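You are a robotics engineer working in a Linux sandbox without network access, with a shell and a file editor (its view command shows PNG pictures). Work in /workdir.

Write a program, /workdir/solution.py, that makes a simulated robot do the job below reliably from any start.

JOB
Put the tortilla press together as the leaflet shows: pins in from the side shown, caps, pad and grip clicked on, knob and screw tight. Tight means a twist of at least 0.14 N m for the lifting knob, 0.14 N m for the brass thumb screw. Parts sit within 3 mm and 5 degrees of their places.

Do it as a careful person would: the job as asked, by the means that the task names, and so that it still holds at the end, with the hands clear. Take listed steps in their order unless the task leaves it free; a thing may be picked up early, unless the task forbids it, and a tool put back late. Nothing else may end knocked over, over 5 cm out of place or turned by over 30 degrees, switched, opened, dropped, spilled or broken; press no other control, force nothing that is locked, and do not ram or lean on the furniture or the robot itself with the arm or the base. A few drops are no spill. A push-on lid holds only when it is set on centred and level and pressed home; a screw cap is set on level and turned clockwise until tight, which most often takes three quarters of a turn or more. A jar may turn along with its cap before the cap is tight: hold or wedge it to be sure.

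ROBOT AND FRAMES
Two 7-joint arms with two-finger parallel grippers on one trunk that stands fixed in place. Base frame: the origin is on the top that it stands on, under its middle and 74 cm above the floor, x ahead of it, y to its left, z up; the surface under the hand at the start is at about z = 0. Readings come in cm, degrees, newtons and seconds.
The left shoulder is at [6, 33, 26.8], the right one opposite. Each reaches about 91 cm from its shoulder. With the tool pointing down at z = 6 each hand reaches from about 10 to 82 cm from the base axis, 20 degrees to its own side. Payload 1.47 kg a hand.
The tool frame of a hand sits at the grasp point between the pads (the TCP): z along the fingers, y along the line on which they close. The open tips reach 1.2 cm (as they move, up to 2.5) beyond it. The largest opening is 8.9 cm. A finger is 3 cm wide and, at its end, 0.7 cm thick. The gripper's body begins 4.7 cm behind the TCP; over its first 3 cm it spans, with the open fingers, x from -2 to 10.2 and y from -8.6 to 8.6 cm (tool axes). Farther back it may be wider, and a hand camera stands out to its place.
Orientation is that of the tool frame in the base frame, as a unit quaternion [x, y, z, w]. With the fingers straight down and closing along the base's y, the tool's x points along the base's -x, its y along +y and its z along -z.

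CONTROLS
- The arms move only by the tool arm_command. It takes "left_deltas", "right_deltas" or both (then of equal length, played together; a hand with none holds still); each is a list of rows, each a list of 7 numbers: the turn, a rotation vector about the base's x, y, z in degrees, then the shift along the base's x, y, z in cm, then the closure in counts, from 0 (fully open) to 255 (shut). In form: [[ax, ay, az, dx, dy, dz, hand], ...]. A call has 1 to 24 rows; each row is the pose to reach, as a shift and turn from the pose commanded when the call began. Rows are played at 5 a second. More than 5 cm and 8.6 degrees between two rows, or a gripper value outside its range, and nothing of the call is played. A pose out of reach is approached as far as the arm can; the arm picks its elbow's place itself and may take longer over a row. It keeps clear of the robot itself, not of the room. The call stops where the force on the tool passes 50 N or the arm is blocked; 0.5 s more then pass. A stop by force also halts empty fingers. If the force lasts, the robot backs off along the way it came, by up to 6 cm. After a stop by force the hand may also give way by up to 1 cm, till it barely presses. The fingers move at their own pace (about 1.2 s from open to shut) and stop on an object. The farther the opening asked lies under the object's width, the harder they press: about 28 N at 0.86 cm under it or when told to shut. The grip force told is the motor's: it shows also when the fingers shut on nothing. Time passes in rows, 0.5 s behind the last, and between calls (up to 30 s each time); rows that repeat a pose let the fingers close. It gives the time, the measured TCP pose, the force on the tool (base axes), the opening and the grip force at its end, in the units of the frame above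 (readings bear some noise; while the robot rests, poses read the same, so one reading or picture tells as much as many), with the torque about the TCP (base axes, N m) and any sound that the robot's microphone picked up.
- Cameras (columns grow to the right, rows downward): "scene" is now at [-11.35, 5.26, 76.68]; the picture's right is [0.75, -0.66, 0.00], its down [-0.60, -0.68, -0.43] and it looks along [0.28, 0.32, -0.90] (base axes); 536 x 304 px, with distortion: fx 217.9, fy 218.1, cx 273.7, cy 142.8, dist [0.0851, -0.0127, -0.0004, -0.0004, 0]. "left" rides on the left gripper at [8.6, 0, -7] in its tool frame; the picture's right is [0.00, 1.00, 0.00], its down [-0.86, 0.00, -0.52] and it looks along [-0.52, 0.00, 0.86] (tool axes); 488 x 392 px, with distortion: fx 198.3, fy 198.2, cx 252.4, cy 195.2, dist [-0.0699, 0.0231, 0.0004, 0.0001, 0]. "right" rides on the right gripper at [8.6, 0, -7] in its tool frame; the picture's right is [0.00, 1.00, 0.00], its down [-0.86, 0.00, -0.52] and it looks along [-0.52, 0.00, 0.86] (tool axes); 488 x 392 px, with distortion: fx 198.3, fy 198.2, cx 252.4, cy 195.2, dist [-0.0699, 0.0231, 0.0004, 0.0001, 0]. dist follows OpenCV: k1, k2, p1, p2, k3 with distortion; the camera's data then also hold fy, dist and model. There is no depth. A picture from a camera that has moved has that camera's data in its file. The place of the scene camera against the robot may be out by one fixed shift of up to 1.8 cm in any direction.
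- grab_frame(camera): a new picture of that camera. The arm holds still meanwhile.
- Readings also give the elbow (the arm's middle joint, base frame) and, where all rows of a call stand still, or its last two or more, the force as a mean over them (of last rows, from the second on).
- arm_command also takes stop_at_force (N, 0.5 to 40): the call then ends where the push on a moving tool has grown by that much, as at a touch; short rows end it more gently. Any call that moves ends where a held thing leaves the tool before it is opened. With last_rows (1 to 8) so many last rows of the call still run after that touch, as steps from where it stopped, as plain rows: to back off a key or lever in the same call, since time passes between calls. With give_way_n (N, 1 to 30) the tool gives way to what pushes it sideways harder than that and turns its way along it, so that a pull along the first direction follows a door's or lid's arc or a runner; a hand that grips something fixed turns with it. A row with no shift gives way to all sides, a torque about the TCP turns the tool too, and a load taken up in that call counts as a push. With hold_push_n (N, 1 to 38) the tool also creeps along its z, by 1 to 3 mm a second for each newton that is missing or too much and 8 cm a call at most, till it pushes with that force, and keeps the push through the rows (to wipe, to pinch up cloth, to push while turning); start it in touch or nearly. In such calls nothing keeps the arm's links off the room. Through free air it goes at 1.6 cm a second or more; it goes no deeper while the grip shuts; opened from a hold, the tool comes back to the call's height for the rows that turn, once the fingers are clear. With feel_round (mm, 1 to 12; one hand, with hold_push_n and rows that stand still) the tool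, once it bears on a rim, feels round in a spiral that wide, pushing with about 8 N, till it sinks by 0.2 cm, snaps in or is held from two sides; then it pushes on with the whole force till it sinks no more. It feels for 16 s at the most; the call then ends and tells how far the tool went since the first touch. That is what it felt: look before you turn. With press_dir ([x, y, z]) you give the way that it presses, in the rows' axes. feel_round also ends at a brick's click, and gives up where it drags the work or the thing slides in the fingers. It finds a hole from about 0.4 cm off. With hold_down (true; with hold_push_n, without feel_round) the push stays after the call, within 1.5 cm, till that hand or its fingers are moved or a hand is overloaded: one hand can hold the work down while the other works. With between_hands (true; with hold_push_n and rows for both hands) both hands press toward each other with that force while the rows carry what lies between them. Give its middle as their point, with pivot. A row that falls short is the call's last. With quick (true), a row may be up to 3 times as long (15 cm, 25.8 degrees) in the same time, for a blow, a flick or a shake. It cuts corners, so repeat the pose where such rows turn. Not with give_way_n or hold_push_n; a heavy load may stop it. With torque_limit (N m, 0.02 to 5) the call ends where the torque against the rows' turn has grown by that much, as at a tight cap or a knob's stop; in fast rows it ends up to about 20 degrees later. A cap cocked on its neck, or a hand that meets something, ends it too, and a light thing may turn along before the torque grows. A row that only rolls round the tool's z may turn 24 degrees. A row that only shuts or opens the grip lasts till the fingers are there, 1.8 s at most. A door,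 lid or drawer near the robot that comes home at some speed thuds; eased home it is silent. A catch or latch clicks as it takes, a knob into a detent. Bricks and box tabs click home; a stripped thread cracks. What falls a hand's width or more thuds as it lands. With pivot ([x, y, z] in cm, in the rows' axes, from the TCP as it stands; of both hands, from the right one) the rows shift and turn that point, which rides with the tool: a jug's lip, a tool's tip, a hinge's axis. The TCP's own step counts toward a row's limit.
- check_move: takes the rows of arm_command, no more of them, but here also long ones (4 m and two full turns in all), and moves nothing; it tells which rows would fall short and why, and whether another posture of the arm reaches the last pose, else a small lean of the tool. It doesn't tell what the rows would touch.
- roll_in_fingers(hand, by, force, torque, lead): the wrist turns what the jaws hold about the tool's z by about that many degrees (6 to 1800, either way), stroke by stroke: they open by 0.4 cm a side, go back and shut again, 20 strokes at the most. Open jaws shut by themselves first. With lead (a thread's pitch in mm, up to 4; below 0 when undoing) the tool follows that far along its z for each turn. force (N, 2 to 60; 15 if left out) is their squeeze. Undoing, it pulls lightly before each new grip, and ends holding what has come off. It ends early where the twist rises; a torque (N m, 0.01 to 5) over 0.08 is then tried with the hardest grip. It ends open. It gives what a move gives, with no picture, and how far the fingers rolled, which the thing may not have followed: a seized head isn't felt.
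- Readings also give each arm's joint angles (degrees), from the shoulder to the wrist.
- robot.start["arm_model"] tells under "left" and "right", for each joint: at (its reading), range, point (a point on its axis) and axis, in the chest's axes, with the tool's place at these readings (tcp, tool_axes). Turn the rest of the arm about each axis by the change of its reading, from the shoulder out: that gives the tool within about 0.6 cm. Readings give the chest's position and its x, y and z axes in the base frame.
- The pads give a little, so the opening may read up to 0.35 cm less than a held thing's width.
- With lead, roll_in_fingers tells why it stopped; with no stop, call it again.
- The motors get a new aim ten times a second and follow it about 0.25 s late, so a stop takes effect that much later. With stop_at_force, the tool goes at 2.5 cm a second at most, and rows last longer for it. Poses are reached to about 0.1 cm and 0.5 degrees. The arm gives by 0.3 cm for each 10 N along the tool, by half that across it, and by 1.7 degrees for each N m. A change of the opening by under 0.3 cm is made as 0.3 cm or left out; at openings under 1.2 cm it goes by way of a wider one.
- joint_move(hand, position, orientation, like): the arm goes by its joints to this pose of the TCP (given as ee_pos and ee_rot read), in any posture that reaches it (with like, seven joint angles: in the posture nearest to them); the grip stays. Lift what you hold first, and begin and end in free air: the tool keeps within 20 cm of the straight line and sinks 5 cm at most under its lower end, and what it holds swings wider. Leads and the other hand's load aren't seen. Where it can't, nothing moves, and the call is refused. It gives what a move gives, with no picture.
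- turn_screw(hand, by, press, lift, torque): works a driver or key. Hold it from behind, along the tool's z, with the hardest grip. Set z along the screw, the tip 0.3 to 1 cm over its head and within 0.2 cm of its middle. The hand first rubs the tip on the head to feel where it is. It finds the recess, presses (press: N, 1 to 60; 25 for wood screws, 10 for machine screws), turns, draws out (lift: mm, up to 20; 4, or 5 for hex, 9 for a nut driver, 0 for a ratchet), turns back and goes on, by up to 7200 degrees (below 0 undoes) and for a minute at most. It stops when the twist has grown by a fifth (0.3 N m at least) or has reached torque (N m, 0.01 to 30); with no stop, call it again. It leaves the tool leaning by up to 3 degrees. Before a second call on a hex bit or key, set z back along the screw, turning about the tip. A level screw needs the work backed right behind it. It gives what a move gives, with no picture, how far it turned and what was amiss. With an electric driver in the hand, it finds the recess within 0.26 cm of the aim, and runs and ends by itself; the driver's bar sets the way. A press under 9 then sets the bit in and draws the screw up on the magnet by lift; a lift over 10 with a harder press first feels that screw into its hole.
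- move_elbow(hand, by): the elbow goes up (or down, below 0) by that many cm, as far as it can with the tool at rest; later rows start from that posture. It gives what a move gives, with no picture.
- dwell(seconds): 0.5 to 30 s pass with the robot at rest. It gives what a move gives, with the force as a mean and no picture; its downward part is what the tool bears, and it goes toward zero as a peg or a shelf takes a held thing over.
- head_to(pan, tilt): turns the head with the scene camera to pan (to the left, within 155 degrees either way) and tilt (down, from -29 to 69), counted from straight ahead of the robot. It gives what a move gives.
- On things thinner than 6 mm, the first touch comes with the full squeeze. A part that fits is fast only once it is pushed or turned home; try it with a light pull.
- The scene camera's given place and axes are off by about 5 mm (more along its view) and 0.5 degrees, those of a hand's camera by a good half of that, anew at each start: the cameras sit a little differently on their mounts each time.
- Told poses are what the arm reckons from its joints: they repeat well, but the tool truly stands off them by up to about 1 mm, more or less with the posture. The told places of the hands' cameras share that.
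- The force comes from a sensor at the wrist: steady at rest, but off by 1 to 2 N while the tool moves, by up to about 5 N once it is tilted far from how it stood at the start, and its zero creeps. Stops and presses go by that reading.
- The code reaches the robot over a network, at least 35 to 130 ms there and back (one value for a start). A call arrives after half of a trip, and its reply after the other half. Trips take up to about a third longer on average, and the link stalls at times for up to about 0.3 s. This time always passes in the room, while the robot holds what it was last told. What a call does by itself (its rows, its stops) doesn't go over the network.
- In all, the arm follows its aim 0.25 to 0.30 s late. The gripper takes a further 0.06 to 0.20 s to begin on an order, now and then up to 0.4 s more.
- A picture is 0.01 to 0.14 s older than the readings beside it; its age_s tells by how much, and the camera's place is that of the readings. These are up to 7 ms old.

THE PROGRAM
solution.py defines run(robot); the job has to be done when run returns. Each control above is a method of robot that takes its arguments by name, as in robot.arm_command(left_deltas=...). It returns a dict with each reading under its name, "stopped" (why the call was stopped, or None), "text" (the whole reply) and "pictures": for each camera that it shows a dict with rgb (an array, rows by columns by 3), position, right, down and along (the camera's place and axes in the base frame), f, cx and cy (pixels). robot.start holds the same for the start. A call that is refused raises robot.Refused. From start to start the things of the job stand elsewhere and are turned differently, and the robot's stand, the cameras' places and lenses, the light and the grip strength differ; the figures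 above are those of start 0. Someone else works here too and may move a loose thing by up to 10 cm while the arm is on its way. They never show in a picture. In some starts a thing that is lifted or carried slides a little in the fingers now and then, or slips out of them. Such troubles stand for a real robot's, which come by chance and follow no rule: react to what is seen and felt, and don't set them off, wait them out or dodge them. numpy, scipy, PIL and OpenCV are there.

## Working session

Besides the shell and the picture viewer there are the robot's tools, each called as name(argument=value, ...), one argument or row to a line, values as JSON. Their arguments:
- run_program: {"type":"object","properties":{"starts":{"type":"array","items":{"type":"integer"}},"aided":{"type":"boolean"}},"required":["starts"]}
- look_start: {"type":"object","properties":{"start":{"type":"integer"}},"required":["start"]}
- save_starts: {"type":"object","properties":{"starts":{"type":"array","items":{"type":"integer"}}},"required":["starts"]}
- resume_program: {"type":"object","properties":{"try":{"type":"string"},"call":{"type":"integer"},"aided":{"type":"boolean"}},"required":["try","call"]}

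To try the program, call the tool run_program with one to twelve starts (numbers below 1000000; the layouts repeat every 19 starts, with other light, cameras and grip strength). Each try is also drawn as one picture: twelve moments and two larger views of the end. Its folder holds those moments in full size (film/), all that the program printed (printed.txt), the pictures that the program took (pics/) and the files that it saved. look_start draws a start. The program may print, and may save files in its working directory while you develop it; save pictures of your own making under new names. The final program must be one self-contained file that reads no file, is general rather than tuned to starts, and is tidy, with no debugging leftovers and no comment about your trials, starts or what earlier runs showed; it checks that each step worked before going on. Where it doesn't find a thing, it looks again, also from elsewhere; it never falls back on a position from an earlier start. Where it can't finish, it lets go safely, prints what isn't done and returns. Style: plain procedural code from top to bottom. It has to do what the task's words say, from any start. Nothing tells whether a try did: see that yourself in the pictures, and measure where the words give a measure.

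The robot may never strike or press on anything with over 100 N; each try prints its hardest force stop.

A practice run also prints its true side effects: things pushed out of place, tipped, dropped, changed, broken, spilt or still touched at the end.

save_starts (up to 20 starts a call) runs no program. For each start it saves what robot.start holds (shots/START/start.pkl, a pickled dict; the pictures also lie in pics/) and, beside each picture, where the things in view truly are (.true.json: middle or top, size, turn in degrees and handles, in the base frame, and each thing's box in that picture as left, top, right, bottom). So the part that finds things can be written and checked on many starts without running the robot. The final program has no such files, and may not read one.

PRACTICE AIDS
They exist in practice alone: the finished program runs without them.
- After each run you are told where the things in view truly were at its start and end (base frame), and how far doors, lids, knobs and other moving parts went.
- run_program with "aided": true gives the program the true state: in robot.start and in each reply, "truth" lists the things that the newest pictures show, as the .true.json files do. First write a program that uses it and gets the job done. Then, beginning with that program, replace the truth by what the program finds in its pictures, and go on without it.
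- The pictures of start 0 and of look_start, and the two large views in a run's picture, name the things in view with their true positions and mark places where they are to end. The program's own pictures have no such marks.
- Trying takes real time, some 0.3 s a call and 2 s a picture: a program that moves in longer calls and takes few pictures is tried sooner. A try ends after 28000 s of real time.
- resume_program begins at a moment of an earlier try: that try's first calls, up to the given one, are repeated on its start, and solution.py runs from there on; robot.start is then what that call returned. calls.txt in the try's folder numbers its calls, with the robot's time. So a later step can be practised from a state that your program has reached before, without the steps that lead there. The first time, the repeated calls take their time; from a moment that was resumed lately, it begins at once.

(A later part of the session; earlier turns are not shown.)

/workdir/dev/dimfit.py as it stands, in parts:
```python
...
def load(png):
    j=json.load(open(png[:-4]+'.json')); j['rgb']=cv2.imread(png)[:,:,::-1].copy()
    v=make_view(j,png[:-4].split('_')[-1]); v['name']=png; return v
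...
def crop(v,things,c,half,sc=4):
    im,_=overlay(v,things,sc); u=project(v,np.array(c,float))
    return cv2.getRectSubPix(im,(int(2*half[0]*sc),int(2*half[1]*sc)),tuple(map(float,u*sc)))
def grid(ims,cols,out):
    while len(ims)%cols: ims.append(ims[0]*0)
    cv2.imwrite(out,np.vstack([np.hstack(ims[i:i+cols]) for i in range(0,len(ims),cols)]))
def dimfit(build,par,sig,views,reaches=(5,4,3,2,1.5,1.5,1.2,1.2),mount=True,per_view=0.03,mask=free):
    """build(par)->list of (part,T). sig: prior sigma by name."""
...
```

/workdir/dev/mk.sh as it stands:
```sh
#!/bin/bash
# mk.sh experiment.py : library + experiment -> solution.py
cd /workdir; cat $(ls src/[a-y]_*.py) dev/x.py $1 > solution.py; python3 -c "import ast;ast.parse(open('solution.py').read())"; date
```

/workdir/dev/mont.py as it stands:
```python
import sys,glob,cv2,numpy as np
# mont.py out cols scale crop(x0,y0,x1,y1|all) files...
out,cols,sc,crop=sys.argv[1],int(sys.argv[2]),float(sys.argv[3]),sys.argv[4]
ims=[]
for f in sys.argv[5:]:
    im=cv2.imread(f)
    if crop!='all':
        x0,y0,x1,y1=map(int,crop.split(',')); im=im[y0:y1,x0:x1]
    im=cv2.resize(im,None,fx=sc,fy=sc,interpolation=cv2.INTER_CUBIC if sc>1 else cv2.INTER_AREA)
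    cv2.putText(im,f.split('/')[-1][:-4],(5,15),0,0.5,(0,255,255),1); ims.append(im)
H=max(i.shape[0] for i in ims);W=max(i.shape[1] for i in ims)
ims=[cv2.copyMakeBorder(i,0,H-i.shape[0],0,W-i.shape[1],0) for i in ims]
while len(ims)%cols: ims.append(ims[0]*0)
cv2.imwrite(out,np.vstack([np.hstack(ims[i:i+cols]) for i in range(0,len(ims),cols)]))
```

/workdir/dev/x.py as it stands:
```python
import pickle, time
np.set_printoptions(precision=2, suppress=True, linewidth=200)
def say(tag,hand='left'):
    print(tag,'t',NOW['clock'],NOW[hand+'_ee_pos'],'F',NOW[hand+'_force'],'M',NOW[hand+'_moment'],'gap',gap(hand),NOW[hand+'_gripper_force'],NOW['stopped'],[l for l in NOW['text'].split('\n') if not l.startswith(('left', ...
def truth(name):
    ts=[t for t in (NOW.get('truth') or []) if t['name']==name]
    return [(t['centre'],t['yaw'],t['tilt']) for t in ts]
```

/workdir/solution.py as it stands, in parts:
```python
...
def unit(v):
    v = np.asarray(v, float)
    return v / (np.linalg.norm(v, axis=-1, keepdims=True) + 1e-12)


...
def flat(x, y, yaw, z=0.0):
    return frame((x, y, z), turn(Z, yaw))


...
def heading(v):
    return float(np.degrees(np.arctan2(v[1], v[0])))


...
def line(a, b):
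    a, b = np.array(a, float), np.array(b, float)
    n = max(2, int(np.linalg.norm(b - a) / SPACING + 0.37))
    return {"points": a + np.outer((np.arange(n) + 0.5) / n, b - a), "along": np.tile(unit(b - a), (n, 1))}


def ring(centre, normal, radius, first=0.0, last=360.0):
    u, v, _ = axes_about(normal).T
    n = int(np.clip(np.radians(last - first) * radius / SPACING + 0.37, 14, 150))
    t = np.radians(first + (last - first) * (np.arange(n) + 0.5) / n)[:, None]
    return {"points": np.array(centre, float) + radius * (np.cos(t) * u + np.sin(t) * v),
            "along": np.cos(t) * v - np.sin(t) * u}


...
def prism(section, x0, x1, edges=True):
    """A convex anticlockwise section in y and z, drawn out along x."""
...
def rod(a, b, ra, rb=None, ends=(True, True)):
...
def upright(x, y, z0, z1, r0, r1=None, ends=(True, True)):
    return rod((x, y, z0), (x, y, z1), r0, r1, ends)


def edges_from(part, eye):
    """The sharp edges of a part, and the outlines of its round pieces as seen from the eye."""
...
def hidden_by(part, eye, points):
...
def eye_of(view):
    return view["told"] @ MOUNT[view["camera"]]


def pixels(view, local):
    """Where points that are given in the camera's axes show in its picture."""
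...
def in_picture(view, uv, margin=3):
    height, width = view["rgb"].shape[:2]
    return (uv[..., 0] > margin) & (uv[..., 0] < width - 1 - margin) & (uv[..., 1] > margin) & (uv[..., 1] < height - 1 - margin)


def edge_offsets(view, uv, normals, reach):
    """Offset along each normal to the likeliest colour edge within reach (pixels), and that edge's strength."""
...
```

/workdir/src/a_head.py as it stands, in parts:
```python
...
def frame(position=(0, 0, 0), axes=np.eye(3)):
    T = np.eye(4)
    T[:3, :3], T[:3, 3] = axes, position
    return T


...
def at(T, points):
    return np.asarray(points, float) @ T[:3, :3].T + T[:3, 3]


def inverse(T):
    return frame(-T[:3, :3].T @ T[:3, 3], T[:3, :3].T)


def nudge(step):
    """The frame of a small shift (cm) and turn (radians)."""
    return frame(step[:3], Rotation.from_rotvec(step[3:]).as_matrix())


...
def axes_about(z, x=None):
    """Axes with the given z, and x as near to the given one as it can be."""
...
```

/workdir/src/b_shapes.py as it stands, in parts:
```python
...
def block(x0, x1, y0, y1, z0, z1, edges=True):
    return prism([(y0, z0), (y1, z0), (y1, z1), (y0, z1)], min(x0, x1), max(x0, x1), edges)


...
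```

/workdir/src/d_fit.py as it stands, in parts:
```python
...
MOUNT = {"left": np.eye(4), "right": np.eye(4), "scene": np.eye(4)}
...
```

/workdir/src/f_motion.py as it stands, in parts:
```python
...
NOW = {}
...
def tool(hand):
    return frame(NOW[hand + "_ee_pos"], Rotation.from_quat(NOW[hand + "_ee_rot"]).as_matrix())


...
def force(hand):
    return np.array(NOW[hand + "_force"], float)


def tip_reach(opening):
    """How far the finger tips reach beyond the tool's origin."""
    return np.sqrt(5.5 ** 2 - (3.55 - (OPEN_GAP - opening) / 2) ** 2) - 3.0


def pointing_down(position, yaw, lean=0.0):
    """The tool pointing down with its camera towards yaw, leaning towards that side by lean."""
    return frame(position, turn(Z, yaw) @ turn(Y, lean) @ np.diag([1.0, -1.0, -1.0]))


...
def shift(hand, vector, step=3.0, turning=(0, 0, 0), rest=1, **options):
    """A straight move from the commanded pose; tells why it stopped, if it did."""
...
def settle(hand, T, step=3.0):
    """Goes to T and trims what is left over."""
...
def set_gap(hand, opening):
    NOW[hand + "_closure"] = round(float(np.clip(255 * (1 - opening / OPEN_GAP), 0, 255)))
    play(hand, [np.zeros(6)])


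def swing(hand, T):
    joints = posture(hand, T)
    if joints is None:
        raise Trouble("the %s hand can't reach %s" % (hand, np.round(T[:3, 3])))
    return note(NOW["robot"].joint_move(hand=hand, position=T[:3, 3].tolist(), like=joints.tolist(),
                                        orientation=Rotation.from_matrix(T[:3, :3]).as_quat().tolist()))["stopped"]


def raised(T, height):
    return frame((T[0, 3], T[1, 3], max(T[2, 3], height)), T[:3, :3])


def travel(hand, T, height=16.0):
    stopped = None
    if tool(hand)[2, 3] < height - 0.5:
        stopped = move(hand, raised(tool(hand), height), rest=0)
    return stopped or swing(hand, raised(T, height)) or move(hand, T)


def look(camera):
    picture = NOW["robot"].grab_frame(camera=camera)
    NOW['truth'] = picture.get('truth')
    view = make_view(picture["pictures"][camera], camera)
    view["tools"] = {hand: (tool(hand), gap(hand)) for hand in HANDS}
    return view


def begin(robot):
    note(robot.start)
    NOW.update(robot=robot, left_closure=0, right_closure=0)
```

run_program(
  starts=[1],
  aided=true,
)

```text
start 1: the program ran to its end; ended at 64 s after 46 calls; force stops 0; side effects: none; picture: runs/008_start1/film.png
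truly, at the start (base frame, cm): press base middle [30.2, 26.7, 2.4], turned -85.0 degrees; press liner middle [40.3, 49.4, 1.2], turned -92.0 degrees; top plate middle [19.4, 47.5, 1.6], turned 9.0 degrees; press lever middle [28.8, 10.9, 3.3], turned -93.0 degrees; hinge pin middle [18.1, 2.2, 2.1], turned 177.0 degrees; hinge pin middle [23.1, 1.9, 2.1], turned 177.0 degrees; pin cap middle [17.7, -4.9, 1.6], turned 177.0 degrees; pin cap middle [22.7, -5.2, 1.6], turned 177.0 degrees; lever pad middle [47.5, 19.0, 0.7], turned -90.0 degrees; lifting knob middle [48.2, -0.8, 1.5], turned 64.0 degrees; brass thumb screw middle [28.3, -4.5, 2.1], turned 139.0 degrees; lever grip middle [35.3, 3.8, 1.9], turned -93.0 degrees; press leaflet middle [62.8, 25.3, 13.3], turned -91.0 degrees; rubber pad middle [23.8, 50.5, 0.1], turned -85.0 degrees; sausage slice middle [42.0, -12.7, 1.5], turned -82.0 degrees; parts board middle [29.6, 3.3, 2.6], turned -93.0 degrees
truly, at the end (base frame, cm): press base middle [30.2, 26.7, 2.4], turned -85.0 degrees; press liner middle [40.3, 49.4, 1.2], turned -92.0 degrees; top plate middle [19.4, 47.5, 1.6], turned 9.0 degrees; press lever middle [28.8, 10.9, 3.3], turned -93.0 degrees; hinge pin middle [18.1, 2.2, 2.1], turned 177.0 degrees; hinge pin middle [23.1, 1.9, 2.1], turned 177.0 degrees; pin cap middle [17.7, -4.9, 1.6], turned 177.0 degrees; pin cap middle [22.7, -5.2, 1.6], turned 177.0 degrees; lever pad middle [47.5, 19.0, 0.7], turned -90.0 degrees; lifting knob middle [48.2, -0.8, 1.5], turned 64.0 degrees; brass thumb screw middle [28.3, -4.5, 2.1], turned 139.0 degrees; lever grip middle [35.3, 3.8, 1.9], turned -93.0 degrees; steel pick middle [22.3, -33.0, 5.8], turned -90.0 degrees; steel pick middle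 [22.3, -37.0, 5.8], turned -90.0 degrees; press leaflet middle [62.8, 25.3, 13.3], turned -91.0 degrees; steel pick middle [22.3, -41.0, 5.8], turned -90.0 degrees
gap 6.5 69 t 11.1 [43.93, 35.99, 8.02] F [-0.2, 0.1, 0.1] M [-0.02, -0.02, -0.01] gap 6.46 0.0 None []
gap 4 140 t 12.4 [43.93, 35.99, 8.02] F [-0.2, 0.0, 0.1] M [0.0, -0.02, -0.01] gap 4.0 0.1 None []
gap 2.6 181 t 13.5 [43.93, 35.99, 8.02] F [-0.3, -0.1, -0.1] M [0.01, -0.05, 0.01] gap 2.59 0.1 None []
gap 1.6 209 t 14.6 [43.93, 35.99, 8.01] F [-0.1, 0.0, 0.0] M [0.0, -0.02, -0.01] gap 1.6 0.1 None []
gap 1.0 226 t 15.7 [43.93, 35.99, 8.0] F [-0.2, -0.1, 0.0] M [0.01, -0.03, 0.0] gap 0.99 0.1 None []
gap 0 255 t 16.8 [43.94, 35.98, 8.07] F [-0.3, -0.2, 0.1] M [0.03, -0.04, 0.0] gap 0.0 22.8 None []
at base t 41.4 [39.77, 27.63, 4.18] F [-0.1, 0.4, 0.1] M [-0.07, -0.02, -0.01] gap 8.9 0.1 None []
grip t 43.5 [39.72, 27.62, 4.23] F [-0.6, 1.4, 0.1] M [-0.78, -0.18, -0.07] gap 5.79 28.4 None []
drag t 44.7 [39.74, 27.61, 4.22] F [-10.8, 0.1, 5.6] M [-0.5, -0.04, -0.16] gap 5.79 28.0 None []
drag t 45.9 [39.97, 27.57, 4.16] F [-14.7, 0.3, 7.6] M [-0.05, 0.34, -0.11] gap 5.79 27.6 None []
drag t 47.2 [40.5, 27.6, 4.08] F [-14.1, 0.7, 5.8] M [0.31, 0.2, 0.02] gap 5.79 27.8 None []
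drag t 48.4 [41.04, 27.64, 4.02] F [-11.3, -0.2, 2.0] M [0.11, 0.0, -0.11] gap 5.79 27.5 None []
drag back t 50.8 [39.92, 27.61, 4.07] F [5.0, 0.5, -1.6] M [0.05, 0.03, -0.05] gap 5.79 28.0 None []
lift t 52.0 [39.87, 27.65, 4.45] F [4.0, 0.2, -10.3] M [-0.02, -0.42, 0.06] gap 5.79 27.9 None []
lift t 53.2 [39.78, 27.59, 4.92] F [3.2, 0.6, -10.4] M [-0.02, -0.4, -0.01] gap 5.79 27.0 None []
lift t 54.4 [39.72, 27.62, 5.39] F [0.9, 0.1, -10.9] M [0.0, -0.44, 0.01] gap 5.79 27.6 None []
lift t 55.6 [39.63, 27.61, 5.82] F [-1.6, -0.3, -11.2] M [0.03, -0.36, 0.02] gap 5.79 27.7 None []
lift t 57.1 [39.56, 27.58, 6.64] F [-4.1, -0.3, -11.7] M [0.0, -0.41, -0.02] gap 5.79 28.2 None []
[([29.9, 26.7, 3.8], -85.0, 7)]
[([30.2, 26.7, 2.4], -85.0, 0)]
```

```bash
cd /workdir; F=($(ls runs/008_start1/pics/*left.png | tail -n +2)); R=($(ls runs/008_start1/pics/*right.png | tail -n +2)); python3 dev/mont.py v/a.png 3 1.05 0,130,488,392 ${F[0]} ${F[2]} ${F[4]} ${R[@]}
```

```text
(no output)
```

View /workdir/v/a.png

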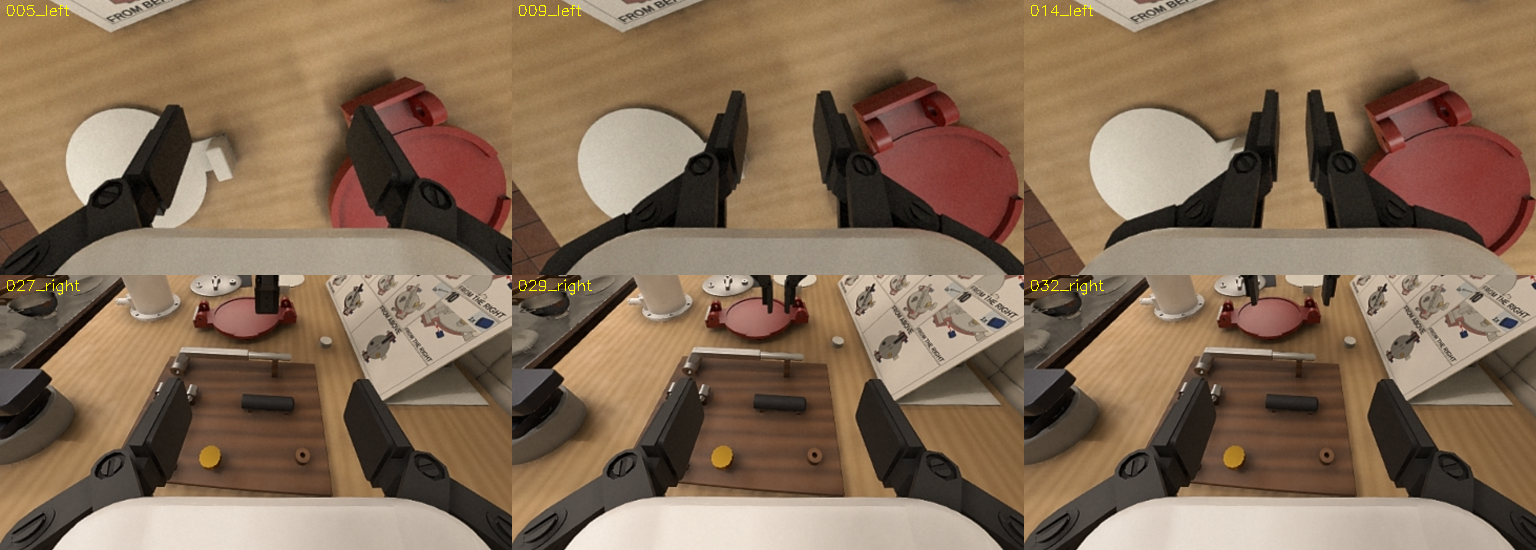

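```bash
cd /workdir; cat > dev/f4.py <<'EOF'
exec(open('/workdir/dev/dimfit.py').read())
exec(open('/workdir/src/f_motion.py').read())
V=[load(f) for f in sorted(glob.glob('runs/008_start1/pics/*left.png'))[1:]]
MOUNT['left']=nudge(np.array([-0.2,0.0,0.15,*np.radians([-.17,-.05,-.14])]))
T=frame((43.93,35.99,8.02),pointing_down((0,0,0),-20,-20)[:3,:3])
print(inverse(T)@V[0]['told'])
gaps=[8.9,6.46,4.0,2.59,1.6,.99]
ims=[]
for v,gp in zip(V,gaps):
    def fing(p):
        g=type('o',(),p)
        return [([block(-g.w,g.w,*sorted([s*gp/2+g.y,s*(gp/2+g.t)+g.y]),g.z-g.l,g.z) for s in (-1,1)],T@frame((g.x,0,0)))]
    par=dict(w=1.5,x=0,y=0,t=.6,z=tip_reach(gp),l=3.7)
    par=dimfit(fing,par,dict(w=.2,x=.2,y=.1,t=.1,z=.2),[v],reaches=(4,3,2,1.5,1.5),per_view=.001,mount=False,mask=lambda uv:uv[:,1]<272)
    print(gp,tip_reach(gp))
    ims.append(crop(v,fing(par),at(T,(0,0,0)),(130,60),3))
R=[load(f) for f in sorted(glob.glob('runs/008_start1/pics/*right.png'))[1:]]
for r in R: ims.append(cv2.resize(r['rgb'][0:180,60:450,::-1],(780,360),interpolation=cv2.INTER_CUBIC))
grid([ims[i] for i in (0,4,6,7)],2,'v/a.png')
EOF
python3 dev/f4.py | grep -v -e per -e median
```

```text
[[ 0.003 -0.855 -0.519  8.742]
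 [ 1.     0.006 -0.004 -0.035]
 [ 0.006 -0.519  0.855 -7.066]
 [ 0.     0.     0.     1.   ]]
w=1.429(0.059) x=0.122(0.059) y=-0.068(0.016) t=0.386(0.042) z=1.041(0.039)
8.9 1.2008927622589942
w=1.460(0.046) x=0.221(0.047) y=-0.062(0.014) t=0.703(0.057) z=1.767(0.052)
6.46 1.9820778797606122
w=1.472(0.060) x=0.174(0.060) y=-0.066(0.009) t=0.728(0.022) z=2.193(0.044)
4.0 2.3888774341229917
w=1.465(0.086) x=0.188(0.086) y=-0.068(0.008) t=0.720(0.022) z=2.271(0.059)
2.59 2.4857975719124017
w=1.499(0.113) x=0.127(0.113) y=-0.068(0.009) t=0.713(0.022) z=2.309(0.080)
1.6 2.499090833947008
w=1.498(0.139) x=0.104(0.141) y=-0.073(0.010) t=0.720(0.024) z=2.305(0.102)
0.99 2.4850683678510332
```

View /workdir/v/a.png

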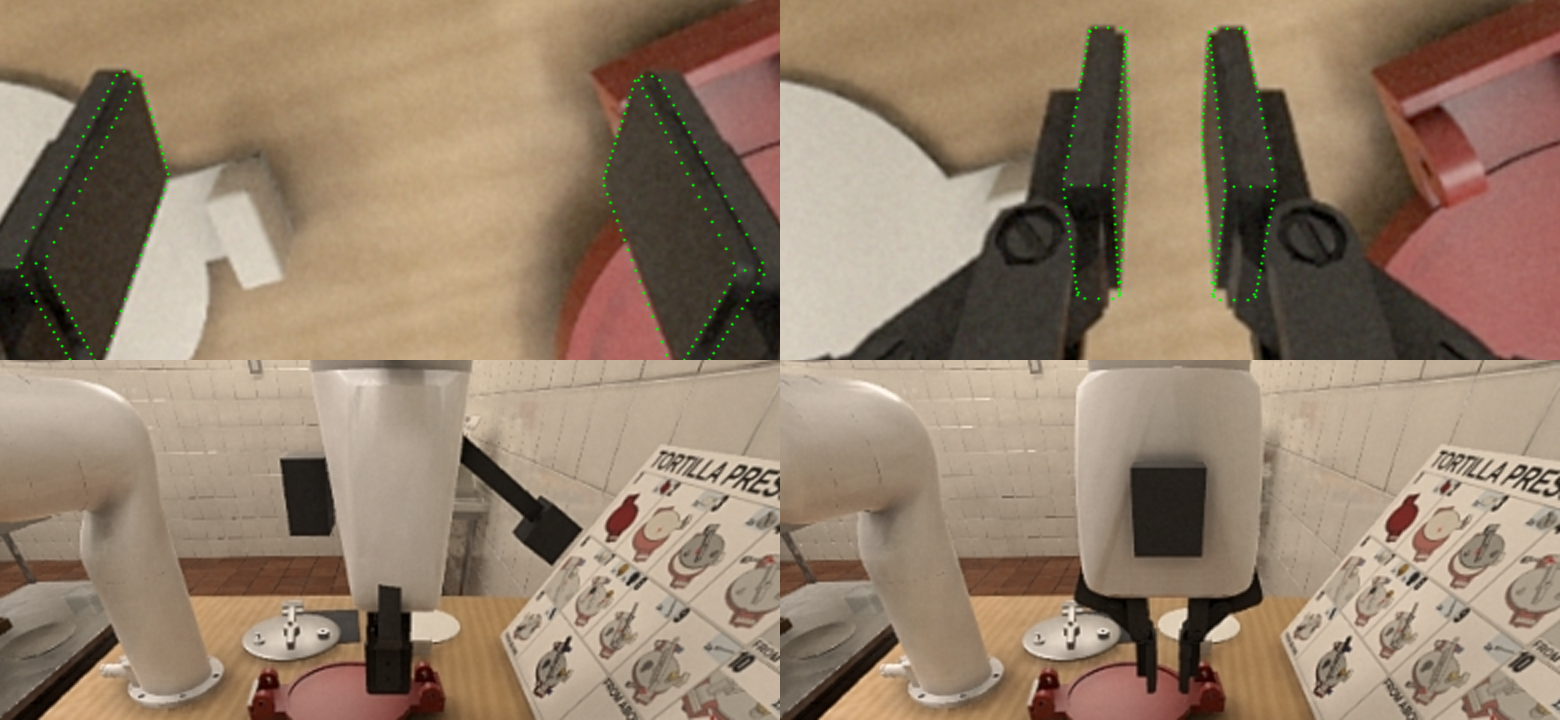

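```bash
cd /workdir
cat > src/c_parts.py <<'EOF'
# ---------------------------------------------------------------- the parts
# The press has its origin under the middle of the base; y points to the plate's hinge, x to the liner's tab.
# Round parts have their origin at the end that goes on first, and z pointing away from it.

HINGE_Y, HINGE_Z, LUG_X = 9.6, 3.6, 2.9
BOARD_TOP = 0.8


def base_shape():
    part = [upright(0, 0, 0.5, 2.15, 7.8, ends=(True, False)), ring((0, 0, 2.56), Z, 7.8, 14, 346),
            ring((0, 0, 2.56), Z, 7.13, 14, 346)]
    for end in (-1, 1):
        top, half = (3.33, LUG_X) if end > 0 else (3.44, 2.73)
        part += [block(-LUG_X, LUG_X, *sorted((end * 7.0, end * 11.4)), 0.5, 2.4, edges=False),
                 block(-LUG_X, LUG_X, *sorted((end * 10.85, end * 11.4)), 2.3, 3.33, edges=False),
                 line((-half, end * 11.4, top), (half, end * 11.4, top)),
                 line((-half, end * 10.85, top), (half, end * 10.85, top)),
                 line((-LUG_X, end * 11.4, 0.5), (LUG_X, end * 11.4, 0.5))]
        for side in (-1, 1):
            inner, outer, y = side * 1.89, side * 2.89, end * HINGE_Y
            part += [line((side * half, end * 11.4, top), (side * half, end * 10.85, top)),
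                     line((outer, end * 11.4, 0.5), (outer, end * 11.4, 3.33)),
                     line((outer, end * 7.3, 0.5), (outer, end * 11.4, 0.5)),
                     line((outer, end * 7.3, 2.4), (outer, end * 8.4, 2.4)),
                     line((outer, end * 8.4, 2.4), (inner, end * 8.4, 2.4)),
                     rod((inner, y, HINGE_Z), (outer, y, HINGE_Z), 1.18, ends=(False, False)),
                     block(inner, outer, y - 1.18, y + 1.18, 2.3, HINGE_Z, edges=False)]
            for x in (inner, outer):
                part += [ring((x, y, HINGE_Z), X, 1.18, 0, 180), ring((x, y, HINGE_Z), X, 0.44),
                         line((x, end * 8.42, 2.4), (x, end * 8.42, HINGE_Z))]
    return part


def barrel(y, z):
    return [rod((-1.8, y, z), (1.8, y, z), 1.19), ring((-1.8, y, z), X, 0.43), ring((1.8, y, z), X, 0.43)]


def bore(z, radius):
    return ring((0, 0, z), Z, radius)


SHAPES = {
    "base": base_shape(),
    "liner": [upright(0, 0, 0, 0.35, 7.0, ends=(False, False)), ring((0, 0, 0.35), Z, 7.0, 13.5, 346.5),
              line((6.85, 1.6, 0.35), (8.6, 1.6, 0.35)), line((6.85, -1.6, 0.35), (8.6, -1.6, 0.35)),
              block(8.62, 9.98, -1.6, 1.6, 0, 2.4)],
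    "plate": [upright(0, 0, 0, 0.58, 7.8, ends=(False, True)), block(-0.49, 0.49, -5.45, 7.4, 0.55, 2.07),
              upright(0, 0, 0.58, 2.16, 1.2), upright(0, 0, 2.16, 3.05, 0.37),
              upright(-5, -2.2, 0.58, 1.12, 0.79), upright(-5, -2.2, 1.12, 2.26, 0.24),
              upright(5, -2.2, 0.58, 1.85, 0.9), ring((5, -2.2, 1.85), Z, 0.3),
              block(-1.8, 1.8, 7.0, 9.2, 0.2, 1.28)] + barrel(HINGE_Y, 1.1),
    "lever": [prism([(2.37, 2.62), (12.5, 2.62), (12.5, 3.87), (1.13, 3.87)], -0.68, 0.68),
              prism([(-0.45, 0.8), (1.03, 0.8), (2.37, 2.62), (1.13, 3.87)], -0.68, 0.68),
              rod((0, 12.5, 3.25), (0, 19.36, 3.25), 0.59, ends=(False, False)),
              rod((0, 19.36, 3.25), (0, 19.65, 3.25), 0.59, 0.4, ends=(False, True))] + barrel(0, 0),
    "pin": [upright(0, 0, 0, 0.35, 0.08, 0.27, ends=(True, False)), upright(0, 0, 0.35, 7.3, 0.27, ends=(False, False)),
            upright(0, 0, 7.3, 9.1, 0.78)],
    "cap": [upright(0, 0, 0, 1.78, 0.79), bore(0, 0.36)],
    "grip": [upright(0, 0, 0, 7.5, 1.09), upright(0, 0, 7.5, 7.8, 1.09, 0.82, ends=(False, True)), bore(0, 0.73)],
    "pad": [upright(0, 0, 0, 1.25, 1.2), upright(0, 0, 1.25, 1.4, 1.2, 1.05, ends=(False, True)), bore(0, 0.45)],
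    "knob": [upright(0, 0, 0, 1.5, 0.75), upright(0, 0, 1.5, 2.65, 1.38), upright(0, 0, 2.65, 2.9, 1.38, 1.15, ends=(False, True)),
             bore(0, 0.3)],
    "screw": [upright(0, 0, 0, 1.2, 0.25), upright(0, 0, 1.2, 2.6, 1.22)],
    "board": [block(-10.5, 10.5, -14, 14, 0, BOARD_TOP)],
}


def finger_shapes(opening):
    """The pads, with their edges, and the rest of the gripper as far as it hides things."""
    tip, part = tip_reach(opening), []
    for side in (-1, 1):
        y = side * opening / 2
        part += [block(-1.5, 1.5, *sorted((y, y + side * 0.72)), tip - 3.7, tip),
                 block(-1.2, 1.2, *sorted((y + side * 0.3, y + side * 1.4)), tip - 5.0, tip - 1.6, edges=False),
                 block(-1.8, 1.8, *sorted((y + side * 0.1, y + side * 2.2)), -5.0, tip - 3.4, edges=False),
                 block(-1.8, 1.8, *sorted((y + side * 0.5, y + side * 5.0)), -7.0, -2.9, edges=False)]
    return part + [block(-2.3, 2.3, -5.5, 5.5, -16, -4.5, edges=False)]


EOF
cat > src/e_fit.py <<'EOF'
# ---------------------------------------------------------------- fitting shapes to pictures

ON_TABLE = np.array([1.0, 1.0, 0.03, 0.003, 0.003, 0.2])
ANY_WAY = np.array([1.0, 1.0, 1.0, 0.2, 0.2, 0.2])


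def hands_in(view):
    return [(finger_shapes(opening), T) for T, opening in view["tools"].values()]


def seen_edges(view, part, T, others=()):
    """The edge points of a part at T that a view shows: in the part's axes, in pixels, and their normals there."""
    eye = eye_of(view)
    local = inverse(eye) @ T
    origin = at(inverse(T), eye[:3, 3])
    points, along = edges_from(part, origin)
    keep = in_picture(view, pixels(view, at(local, points))) & (at(local, points)[:, 2] > 2)
    points, along = points[keep], along[keep]
    for other, place in [(part, T)] + list(others):
        keep = ~hidden_by(other, at(inverse(place), eye[:3, 3]), at(inverse(place) @ T, points))
        points, along = points[keep], along[keep]
    uv = pixels(view, at(local, points))
    direction = pixels(view, at(local, points + 0.01 * along)) - uv
    return points, uv, unit(direction)[:, ::-1] * [1, -1]


def slopes(view, local, points, uv, normals):
    """How the points move along their normals for each small shift and turn of their frame."""
    moved = [pixels(view, at(local @ nudge(step), points)) for step in np.eye(6) * 1e-4]
    return np.column_stack([np.sum((m - uv) * normals, axis=1) for m in moved]) / 1e-4


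def edge_weights(offsets, strengths, reach):
    return np.clip((strengths - 2.5) / 10, 0, 1) / (1 + (offsets / (0.3 * reach)) ** 2)


def fit(part, T, views, freedom=ON_TABLE, reaches=(8, 6, 4, 3, 2, 1.5), others=(), held=None, about=(0, 0, 0)):
    """Moves a part's frame till its edges lie on those of the pictures. Gives the frame and the share that do.

    With held, the frame is given in the tool of that hand. The freedom counts about the point named."""
    pivot, total, agreeing = frame(about), np.zeros(6), 0.0
    for reach in reaches:
        H, g, good = np.diag(1 / freedom ** 2), -total / freedom ** 2, []
        for view in views:
            place = T if held is None else view["tools"][held][0] @ T
            points, uv, normals = seen_edges(view, part, place, list(others) + hands_in(view))
            if len(points) < 6:
                continue
            offsets, strengths = edge_offsets(view, uv, normals, reach)
            J = slopes(view, inverse(eye_of(view)) @ place @ pivot, points - pivot[:3, 3], uv, normals)
            weights = edge_weights(offsets, strengths, reach) * 0.5
            H, g = H + J.T @ (J * weights[:, None]), g + J.T @ (weights * offsets)
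            good.append((abs(offsets) < 1.1) & (strengths > 4))
        if not good:
            return T, 0.0
        step = np.linalg.solve(H, g)
        T, total, agreeing = T @ pivot @ nudge(step) @ inverse(pivot), total + step, float(np.concatenate(good).mean())
    return T, agreeing


EOF
sed -i 's/- 3.0$/- 3.1/' src/f_motion.py
cat >> dev/x.py <<'EOF'
def pose_str(T): return '%s yaw %.2f z-axis %s'%(T[:3,3],heading(T[:3,0]),np.round(T[:3,2],3))
def probe(hand,vec,n,step=0.1,limit=25,tag='probe'):
    for i in range(n):
        s=shift(hand,vec,step); say(tag,hand)
        if s or np.linalg.norm(force(hand))>limit: break
def overlay(v,things,name,sc=3):
    im=cv2.resize(v['rgb'][:,:,::-1],None,fx=sc,fy=sc,interpolation=cv2.INTER_CUBIC)
    for i,(part,T) in enumerate(things):
        _,uv,_=seen_edges(v,part,T,hands_in(v)+things[:i]+things[i+1:])
        for u in uv: cv2.circle(im,tuple(int(round(x*16)) for x in (u+.5)*sc-.5),10,(0,255,0),-1,cv2.LINE_AA,4)
    cv2.imwrite(name,im)
EOF
cat > dev/e2.py <<'EOF'
def run(robot):
    begin(robot)
    MOUNT['left']=nudge(np.array([-0.15,0.0,0.15,*np.radians([-.17,-.05,-.14])]))
    swing('right',pointing_down((30,-30,25),0))
    set_gap('left',1.6); travel('left',pointing_down((47,35,3),-90))
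    shift('left',(0,0,-1),.05,stop_at_force=2); say('table touch')
    shift('left',(0,0,1)); set_gap('left',5)
    B=flat(30.24,26.71,-84.63); L=flat(40.45,50.99,-91.4); P=flat(19.71,46.04,9.3,.15)
    G=pointing_down((9.3,0,3.0),-90)
    travel('left',L@G); set_gap('left',0); say('liner grip')
    held=inverse(tool('left'))@L
    shift('left',(0,0,8)); say('lifted'); v=look('left'); print(truth('press liner'))
    h2,q=fit(SHAPES['liner'],held,[v],ANY_WAY*.3,held='left',about=(9.3,0,1.4)); print(pose_str(held),pose_str(h2),q)
    travel('left',B@flat(0,0,0,4)@inverse(held),12); v=look('left')
    B,q=fit(SHAPES['base'],B,[v],others=[(SHAPES['liner'],tool('left')@h2)]); print(pose_str(B),q)
    settle('left',B@flat(0,0,0,2.8)@inverse(held)); probe('left',(0,0,-.1),8,limit=4)
    set_gap('left',4); shift('left',(0,0,8)); v=look('left'); print(truth('press liner'),truth('press base'),B@[1.5,0,0,1])
    L2,q=fit(SHAPES['liner'],B@flat(0,0,0,2.2),[v],others=[(SHAPES['base'],B)]); print(pose_str(inverse(B)@L2),q)
    G=pointing_down((0,3.0,3.3),90)
    travel('left',P@G); set_gap('left',0); say('plate grip')
    held=inverse(tool('left'))@P
    shift('left',(0,0,10)); say('lifted'); v=look('left'); print(truth('top plate'))
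    h2,q=fit(SHAPES['plate'],held,[v],ANY_WAY*.3,held='left',about=(0,3,1.4)); print(pose_str(held),pose_str(h2),q)
    travel('left',B@flat(0,0,0,6.5)@inverse(h2),14); v=look('left')
    h2,q=fit(SHAPES['plate'],h2,[v],ANY_WAY*.3,held='left',about=(0,3,1.4)); print(pose_str(h2),q)
    B,q=fit(SHAPES['base'],B,[v],others=[(SHAPES['plate'],tool('left')@h2)]); print(pose_str(B),q)
    overlay(v,[(SHAPES['base'],B),(SHAPES['plate'],tool('left')@h2)],'o1.png')
    settle('left',B@flat(0,0,0,5.2)@inverse(h2)); probe('left',(0,0,-.3),7,limit=8); probe('left',(0,0,-.1),10,limit=8)
    set_gap('left',4); shift('left',(0,0,5)); v=look('left'); print(truth('top plate'),truth('press base'),B@[0,1.5,0,1])
    P2,q=fit(SHAPES['plate'],B@flat(0,0,0,2.5),[v],others=[(SHAPES['base'],B)]); print(pose_str(inverse(B)@P2),q)
    overlay(v,[(SHAPES['base'],B),(SHAPES['plate'],P2)],'o2.png')
EOF
dev/mk.sh dev/e2.py
```

```text
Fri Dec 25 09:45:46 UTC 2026
```

run_program(
  starts=[1],
  aided=true,
)

```text
start 1: the program ran to its end; ended at 90 s after 59 calls; force stops 0; side effects: none; picture: runs/009_start1/film.png
truly, at the start (base frame, cm): press base middle [30.2, 26.7, 2.4], turned -85.0 degrees; press liner middle [40.3, 49.4, 1.2], turned -92.0 degrees; top plate middle [19.4, 47.5, 1.6], turned 9.0 degrees; press lever middle [28.8, 10.9, 3.3], turned -93.0 degrees; hinge pin middle [18.1, 2.2, 2.1], turned 177.0 degrees; hinge pin middle [23.1, 1.9, 2.1], turned 177.0 degrees; pin cap middle [17.7, -4.9, 1.6], turned 177.0 degrees; pin cap middle [22.7, -5.2, 1.6], turned 177.0 degrees; lever pad middle [47.5, 19.0, 0.7], turned -90.0 degrees; lifting knob middle [48.2, -0.8, 1.5], turned 64.0 degrees; brass thumb screw middle [28.3, -4.5, 2.1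], turned 139.0 degrees; lever grip middle [35.3, 3.8, 1.9], turned -93.0 degrees; press leaflet middle [62.8, 25.3, 13.3], turned -91.0 degrees; rubber pad middle [23.8, 50.5, 0.1], turned -85.0 degrees; sausage slice middle [42.0, -12.7, 1.5], turned -82.0 degrees; parts board middle [29.6, 3.3, 2.6], turned -93.0 degrees
truly, at the end (base frame, cm): press base middle [30.2, 26.7, 2.4], turned -85.0 degrees; press liner middle [30.3, 25.4, 3.4], turned -85.0 degrees; top plate middle [31.7, 26.8, 4.0], turned -85.0 degrees; press lever middle [28.8, 10.9, 3.3], turned -93.0 degrees; hinge pin middle [18.1, 2.2, 2.1], turned 177.0 degrees; hinge pin middle [23.1, 1.9, 2.1], turned 177.0 degrees; pin cap middle [17.7, -4.9, 1.6], turned 177.0 degrees; pin cap middle [22.7, -5.2, 1.6], turned 177.0 degrees; lever pad middle [47.5, 19.0, 0.7], turned -90.0 degrees; lifting knob middle [48.2, -0.8, 1.5], turned 64.0 degrees; brass thumb screw middle [28.3, -4.5, 2.1], turned 139.0 degrees; lever grip middle [35.3, 3.8, 1.9], turned -93.0 degrees; steel pick middle [22.3, -33.0, 5.8], turned -90.0 degrees; steel pick middle [22.3, -37.0, 5.8], turned -90.0 degrees; steel pick middle [22.3, -41.0, 5.8], turned -90.0 degrees; skewer stand middle [37.5, -37.0, 1.5], turned -90.0 degrees
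]
probe t 48.8 [31.01, 17.55, 5.16] F [-0.9, 0.5, 2.7] M [-0.01, 0.01, 0.01] gap 1.41 27.6 None []
[([30.3, 25.4, 3.4], -85.0, 0)] [([30.2, 26.7, 2.4], -85.0, 0)] [30.34 25.39  0.01  1.  ]
[-0.09 -0.02  2.26] yaw 0.19 z-axis [ 0. -0.  1.] 0.9681274900398407
plate grip t 60.8 [19.22, 49.09, 3.59] F [-0.4, 0.6, 3.4] M [-0.29, -0.14, -0.1] gap 1.22 28.0 None []
lifted t 62.4 [19.19, 48.98, 13.4] F [-0.2, 0.0, -4.5] M [0.08, -0.01, -0.01] gap 1.22 28.1 None []
[([19.4, 47.4, 11.4], 9.0, 1)]
[-3.11 -0.    3.42] yaw 90.11 z-axis [ 0.01 -0.   -1.  ] [-3.    0.14  3.26] yaw 89.91 z-axis [-0.   -0.01 -1.  ] 0.8280871670702179
[-2.96  0.01  3.27] yaw 89.92 z-axis [-0.01 -0.01 -1.  ] 0.8554216867469879
[30.36 26.66  0.02] yaw -84.51 z-axis [-0. -0.  1.] 0.8921933085501859
probe t 69.5 [33.34, 26.98, 8.15] F [-0.2, 0.0, -4.7] M [0.01, -0.11, 0.0] gap 1.22 27.7 None []
probe t 70.9 [33.37, 26.95, 7.84] F [-0.1, 0.2, -4.4] M [-0.03, -0.1, 0.01] gap 1.22 27.8 None []
probe t 72.3 [33.33, 26.93, 7.51] F [0.0, 0.2, -4.5] M [-0.03, -0.09, 0.0] gap 1.22 28.1 None []
probe t 73.7 [33.35, 26.94, 7.24] F [-0.3, 0.0, -4.6] M [0.0, -0.12, 0.0] gap 1.22 28.0 None []
probe t 75.1 [33.36, 26.96, 6.96] F [-0.2, 0.1, -4.7] M [-0.01, -0.13, -0.01] gap 1.22 27.8 None []
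probe t 76.5 [33.32, 26.95, 6.68] F [-0.4, -0.2, -4.5] M [0.04, -0.14, 0.0] gap 1.22 27.9 None []
probe t 78.0 [33.33, 26.96, 6.36] F [-0.3, -0.1, -4.6] M [0.02, -0.13, -0.02] gap 1.22 28.2 None []
probe t 79.0 [33.33, 26.96, 6.28] F [-0.2, -0.1, -4.2] M [0.02, -0.12, 0.0] gap 1.22 27.7 None []
probe t 80.0 [33.35, 26.98, 6.16] F [0.0, -0.1, -4.4] M [0.02, -0.09, 0.01] gap 1.22 28.0 None []
probe t 81.1 [33.36, 26.97, 6.08] F [-0.1, 0.1, -4.5] M [-0.02, -0.11, 0.01] gap 1.22 28.6 None []
probe t 82.1 [33.35, 26.98, 5.96] F [0.0, 0.2, -3.7] M [-0.06, -0.06, 0.0] gap 1.22 27.8 None []
probe t 83.1 [33.37, 26.98, 5.92] F [0.3, 0.8, -1.9] M [-0.22, 0.03, 0.0] gap 1.22 28.1 None []
probe t 84.2 [33.36, 26.98, 5.9] F [-0.2, 1.1, -1.2] M [-0.28, -0.03, -0.04] gap 1.22 28.3 None []
probe t 85.2 [33.36, 26.98, 5.89] F [-1.8, 1.4, 2.8] M [-0.23, -0.05, -0.03] gap 1.22 28.4 None []
probe t 86.2 [33.37, 26.98, 5.89] F [-3.1, 1.9, 6.0] M [-0.25, 0.01, -0.04] gap 1.22 27.4 None []
probe t 87.2 [33.38, 26.97, 5.89] F [-4.3, 2.0, 8.7] M [-0.22, 0.04, -0.03] gap 1.22 28.3 None []
[([31.7, 26.8, 4.0], -85.0, 0)] [([30.2, 26.7, 2.4], -85.0, 0)] [31.85 26.8   0.02  1.  ]
[-0.01 -0.03  2.54] yaw -0.17 z-axis [-0.  0.  1.] 0.9206680584551148
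```

```bash
cd /workdir; head -14 runs/009_start1/printed.txt; python3 dev/mont.py v/a.png 2 0.55 all runs/009_start1/o1.png runs/009_start1/o2.png
```

```text
table touch t 15.8 [47.05, 34.98, 2.59] F [-0.2, 0.2, 0.4] M [-0.04, -0.01, 0.0] gap 1.6 0.0 stopped in row 10 (left hand): the force on the tool changed by as much as was asked; the commanded pose now lies on the row's line, as far along as the tool got ["stopped in row 10 (left hand): the force on the tool changed by as much as was asked; the commanded pose now lies on the row's line, as far along as the tool got"]
liner grip t 29.2 [40.16, 41.68, 2.97] F [-0.1, 0.2, 0.0] M [-0.02, -0.04, -0.02] gap 1.41 28.0 None []
lifted t 30.6 [40.16, 41.69, 10.98] F [-0.1, 0.2, -0.7] M [-0.1, -0.01, 0.0] gap 1.41 27.9 None []
[([40.3, 49.4, 9.2], -91.0, 0)]
[-0.11  9.32  2.95] yaw -89.63 z-axis [-0. -0. -1.] [0.01 9.4  2.76] yaw -90.16 z-axis [-0.01 -0.   -1.  ] 0.8404907975460123
[30.2  26.88  0.01] yaw -84.64 z-axis [ 0. -0.  1.] 0.8327137546468402
probe t 41.7 [31.0, 17.57, 5.66] F [-0.1, 0.1, -0.6] M [-0.08, -0.02, -0.01] gap 1.41 27.9 None []
probe t 42.7 [31.0, 17.56, 5.64] F [-0.3, 0.0, -0.6] M [-0.07, -0.05, 0.0] gap 1.41 28.2 None []
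probe t 43.8 [31.01, 17.58, 5.51] F [-0.1, 0.3, -0.8] M [-0.1, -0.03, -0.01] gap 1.41 27.6 None []
probe t 44.8 [31.0, 17.56, 5.41] F [-0.2, 0.2, -0.4] M [-0.09, -0.03, -0.01] gap 1.41 27.9 None []
probe t 45.8 [30.99, 17.57, 5.27] F [-0.1, 0.0, -0.5] M [-0.05, -0.03, 0.0] gap 1.41 28.0 None []
probe t 46.8 [31.01, 17.56, 5.16] F [-0.1, -0.1, -0.4] M [-0.06, -0.04, -0.01] gap 1.41 27.8 None []
probe t 47.8 [31.0, 17.56, 5.16] F [0.0, 0.1, -0.2] M [-0.08, -0.02, -0.01] gap 1.41 28.0 None []
probe t 48.8 [31.01, 17.55, 5.16] F [-0.9, 0.5, 2.7] M [-0.01, 0.01, 0.01] gap 1.41 27.6 None []
```

View /workdir/v/a.png

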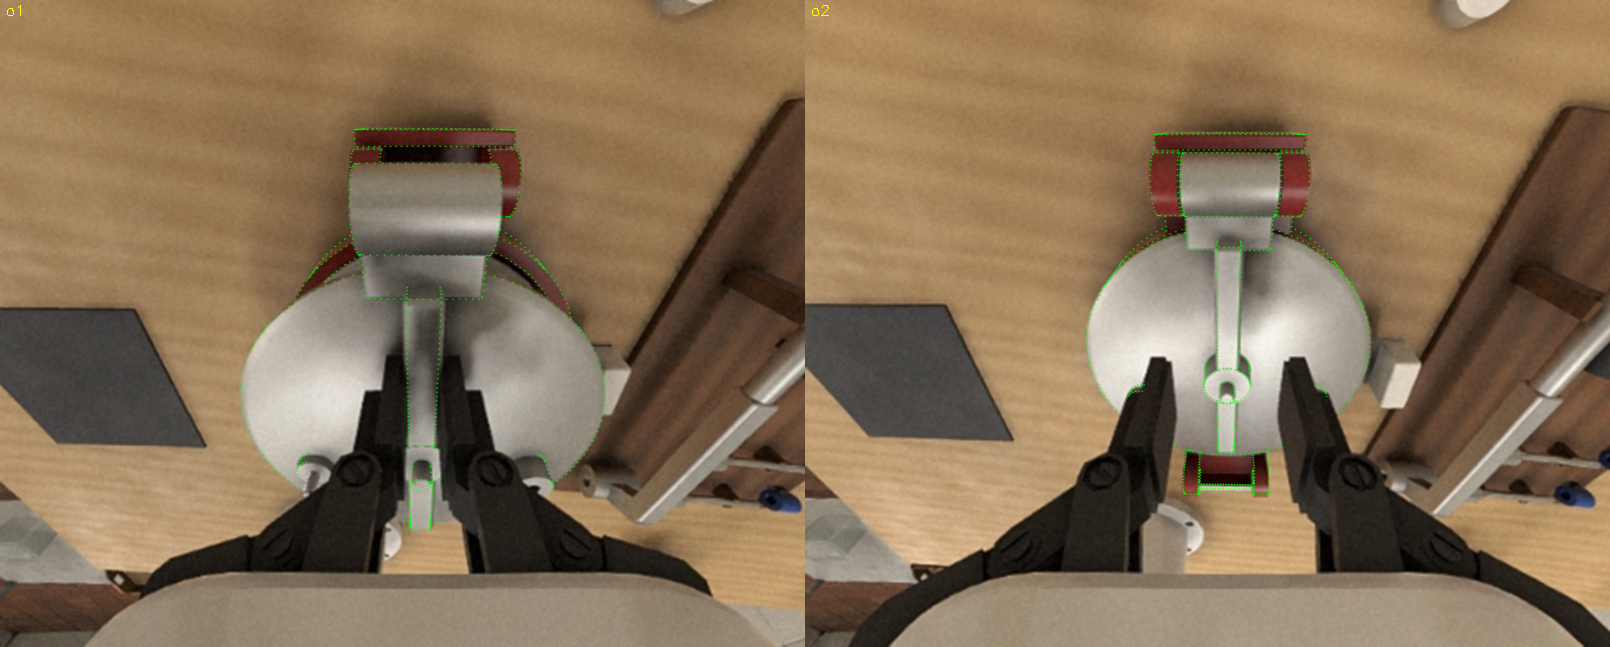

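```bash
cd /workdir; sed -i 's/- 3.1$/- 3.0/' src/f_motion.py; sed -i 's/block(-0.49, 0.49, -5.45/block(-0.55, 0.55, -5.45/' src/c_parts.py
cat > dev/e3.py <<'EOF'
def run(robot):
    begin(robot); set_gap('left',3.6)
    MOUNT['left']=nudge(np.array([-0.15,0.0,0.15,*np.radians([-.17,-.05,-.14])]))
    B=flat(30.3,26.7,-84.6); D=flat(29.65,3.35,-93); P=B@flat(0,0,0,2.5)
    pin=D@frame((6.35,-6.42,2.1),axes_about(-X,Z))
    G=D@pointing_down((-2.75,-6.42,3.7),0)
    travel('left',raised(G,8)); v=look('left')
    p2,q=fit(SHAPES['pin'],pin,[v],np.array([.02,.5,.5,.05,.003,.001]),about=(0,0,4.5)); print(pose_str(inverse(D)@p2),q)
    settle('left',G); set_gap('left',0); say('pin grip')
    held=inverse(tool('left'))@pin; held[1,3]=0
    shift('left',(0,0,6)); say('lifted'); look('left'); print(truth('hinge pin'))
    goal=lambda x: B@frame((x,9.6,3.6),axes_about(-X,Z))@inverse(held)
    travel('left',goal(-3.5),12); v=look('left')
    h2,q=fit(SHAPES['pin'],held,[v],np.array([.03,.1,.3,.05,.005,.001]),held='left',about=(0,0,8.2)); print(pose_str(held),pose_str(h2),q); held=h2
    B,q=fit(SHAPES['base'],B,[v],others=[(SHAPES['plate'],P),(SHAPES['pin'],tool('left')@h2)]); print(pose_str(B),q)
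    overlay(v,[(SHAPES['base'],B),(SHAPES['plate'],P),(SHAPES['pin'],tool('left')@h2)],'o1.png')
    settle('left',goal(-3.3)); look('left')
    for i in range(22):
        shift('left',B[:3,0]*(.2 if i<4 else .4),.1); print(at(inverse(B)@tool('left')@held,(0,0,0)),B[:3,:3].T@force('left'),NOW['left_moment'],NOW['stopped'])
        if np.linalg.norm(force('left'))>10: break
    look('left'); set_gap('left',3.6); shift('left',(0,0,6)); look('left'); print(truth('hinge pin'))
    cap=D@frame((7.95,-6.42,1.6),axes_about(X,Z))
    G=D@pointing_down((7.95+1.8,-6.42,3.55),180)
    travel('left',raised(G,8),12); v=look('left')
    c2,q=fit(SHAPES['cap'],cap,[v],np.array([.02,.5,.5,.05,.003,.001]),about=(0,0,.9)); print(pose_str(inverse(D)@c2),q)
    settle('left',G); set_gap('left',0); say('cap grip')
    held=inverse(tool('left'))@cap; held[1,3]=0
    shift('left',(0,0,6)); say('lifted'); look('left'); print(truth('pin cap'))
    goal=lambda x: B@frame((x,9.6,3.6),axes_about(X,Z))@inverse(held)
    travel('left',goal(5.0),12); v=look('left')
    h2,q=fit(SHAPES['cap'],held,[v],np.array([.03,.1,.3,.01,.01,.001]),held='left',about=(0,0,.9)); print(pose_str(held),pose_str(h2),q)
    B,q=fit(SHAPES['base'],B,[v],others=[(SHAPES['plate'],P)]); print(pose_str(B),q)
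    overlay(v,[(SHAPES['base'],B),(SHAPES['plate'],P),(SHAPES['cap'],tool('left')@h2)],'o2.png')
    settle('left',goal(4.7))
    for i in range(9):
        shift('left',B[:3,0]*-.2,.1); print(at(inverse(B)@tool('left')@held,(0,0,0)),B[:3,:3].T@force('left'),NOW['left_moment'],NOW['stopped'],NOW['text'][-60:])
        if np.linalg.norm(force('left'))>12: break
    look('left'); print(truth('hinge pin'),truth('pin cap'))
EOF
dev/mk.sh dev/e3.py
```

```text
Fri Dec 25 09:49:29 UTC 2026
```

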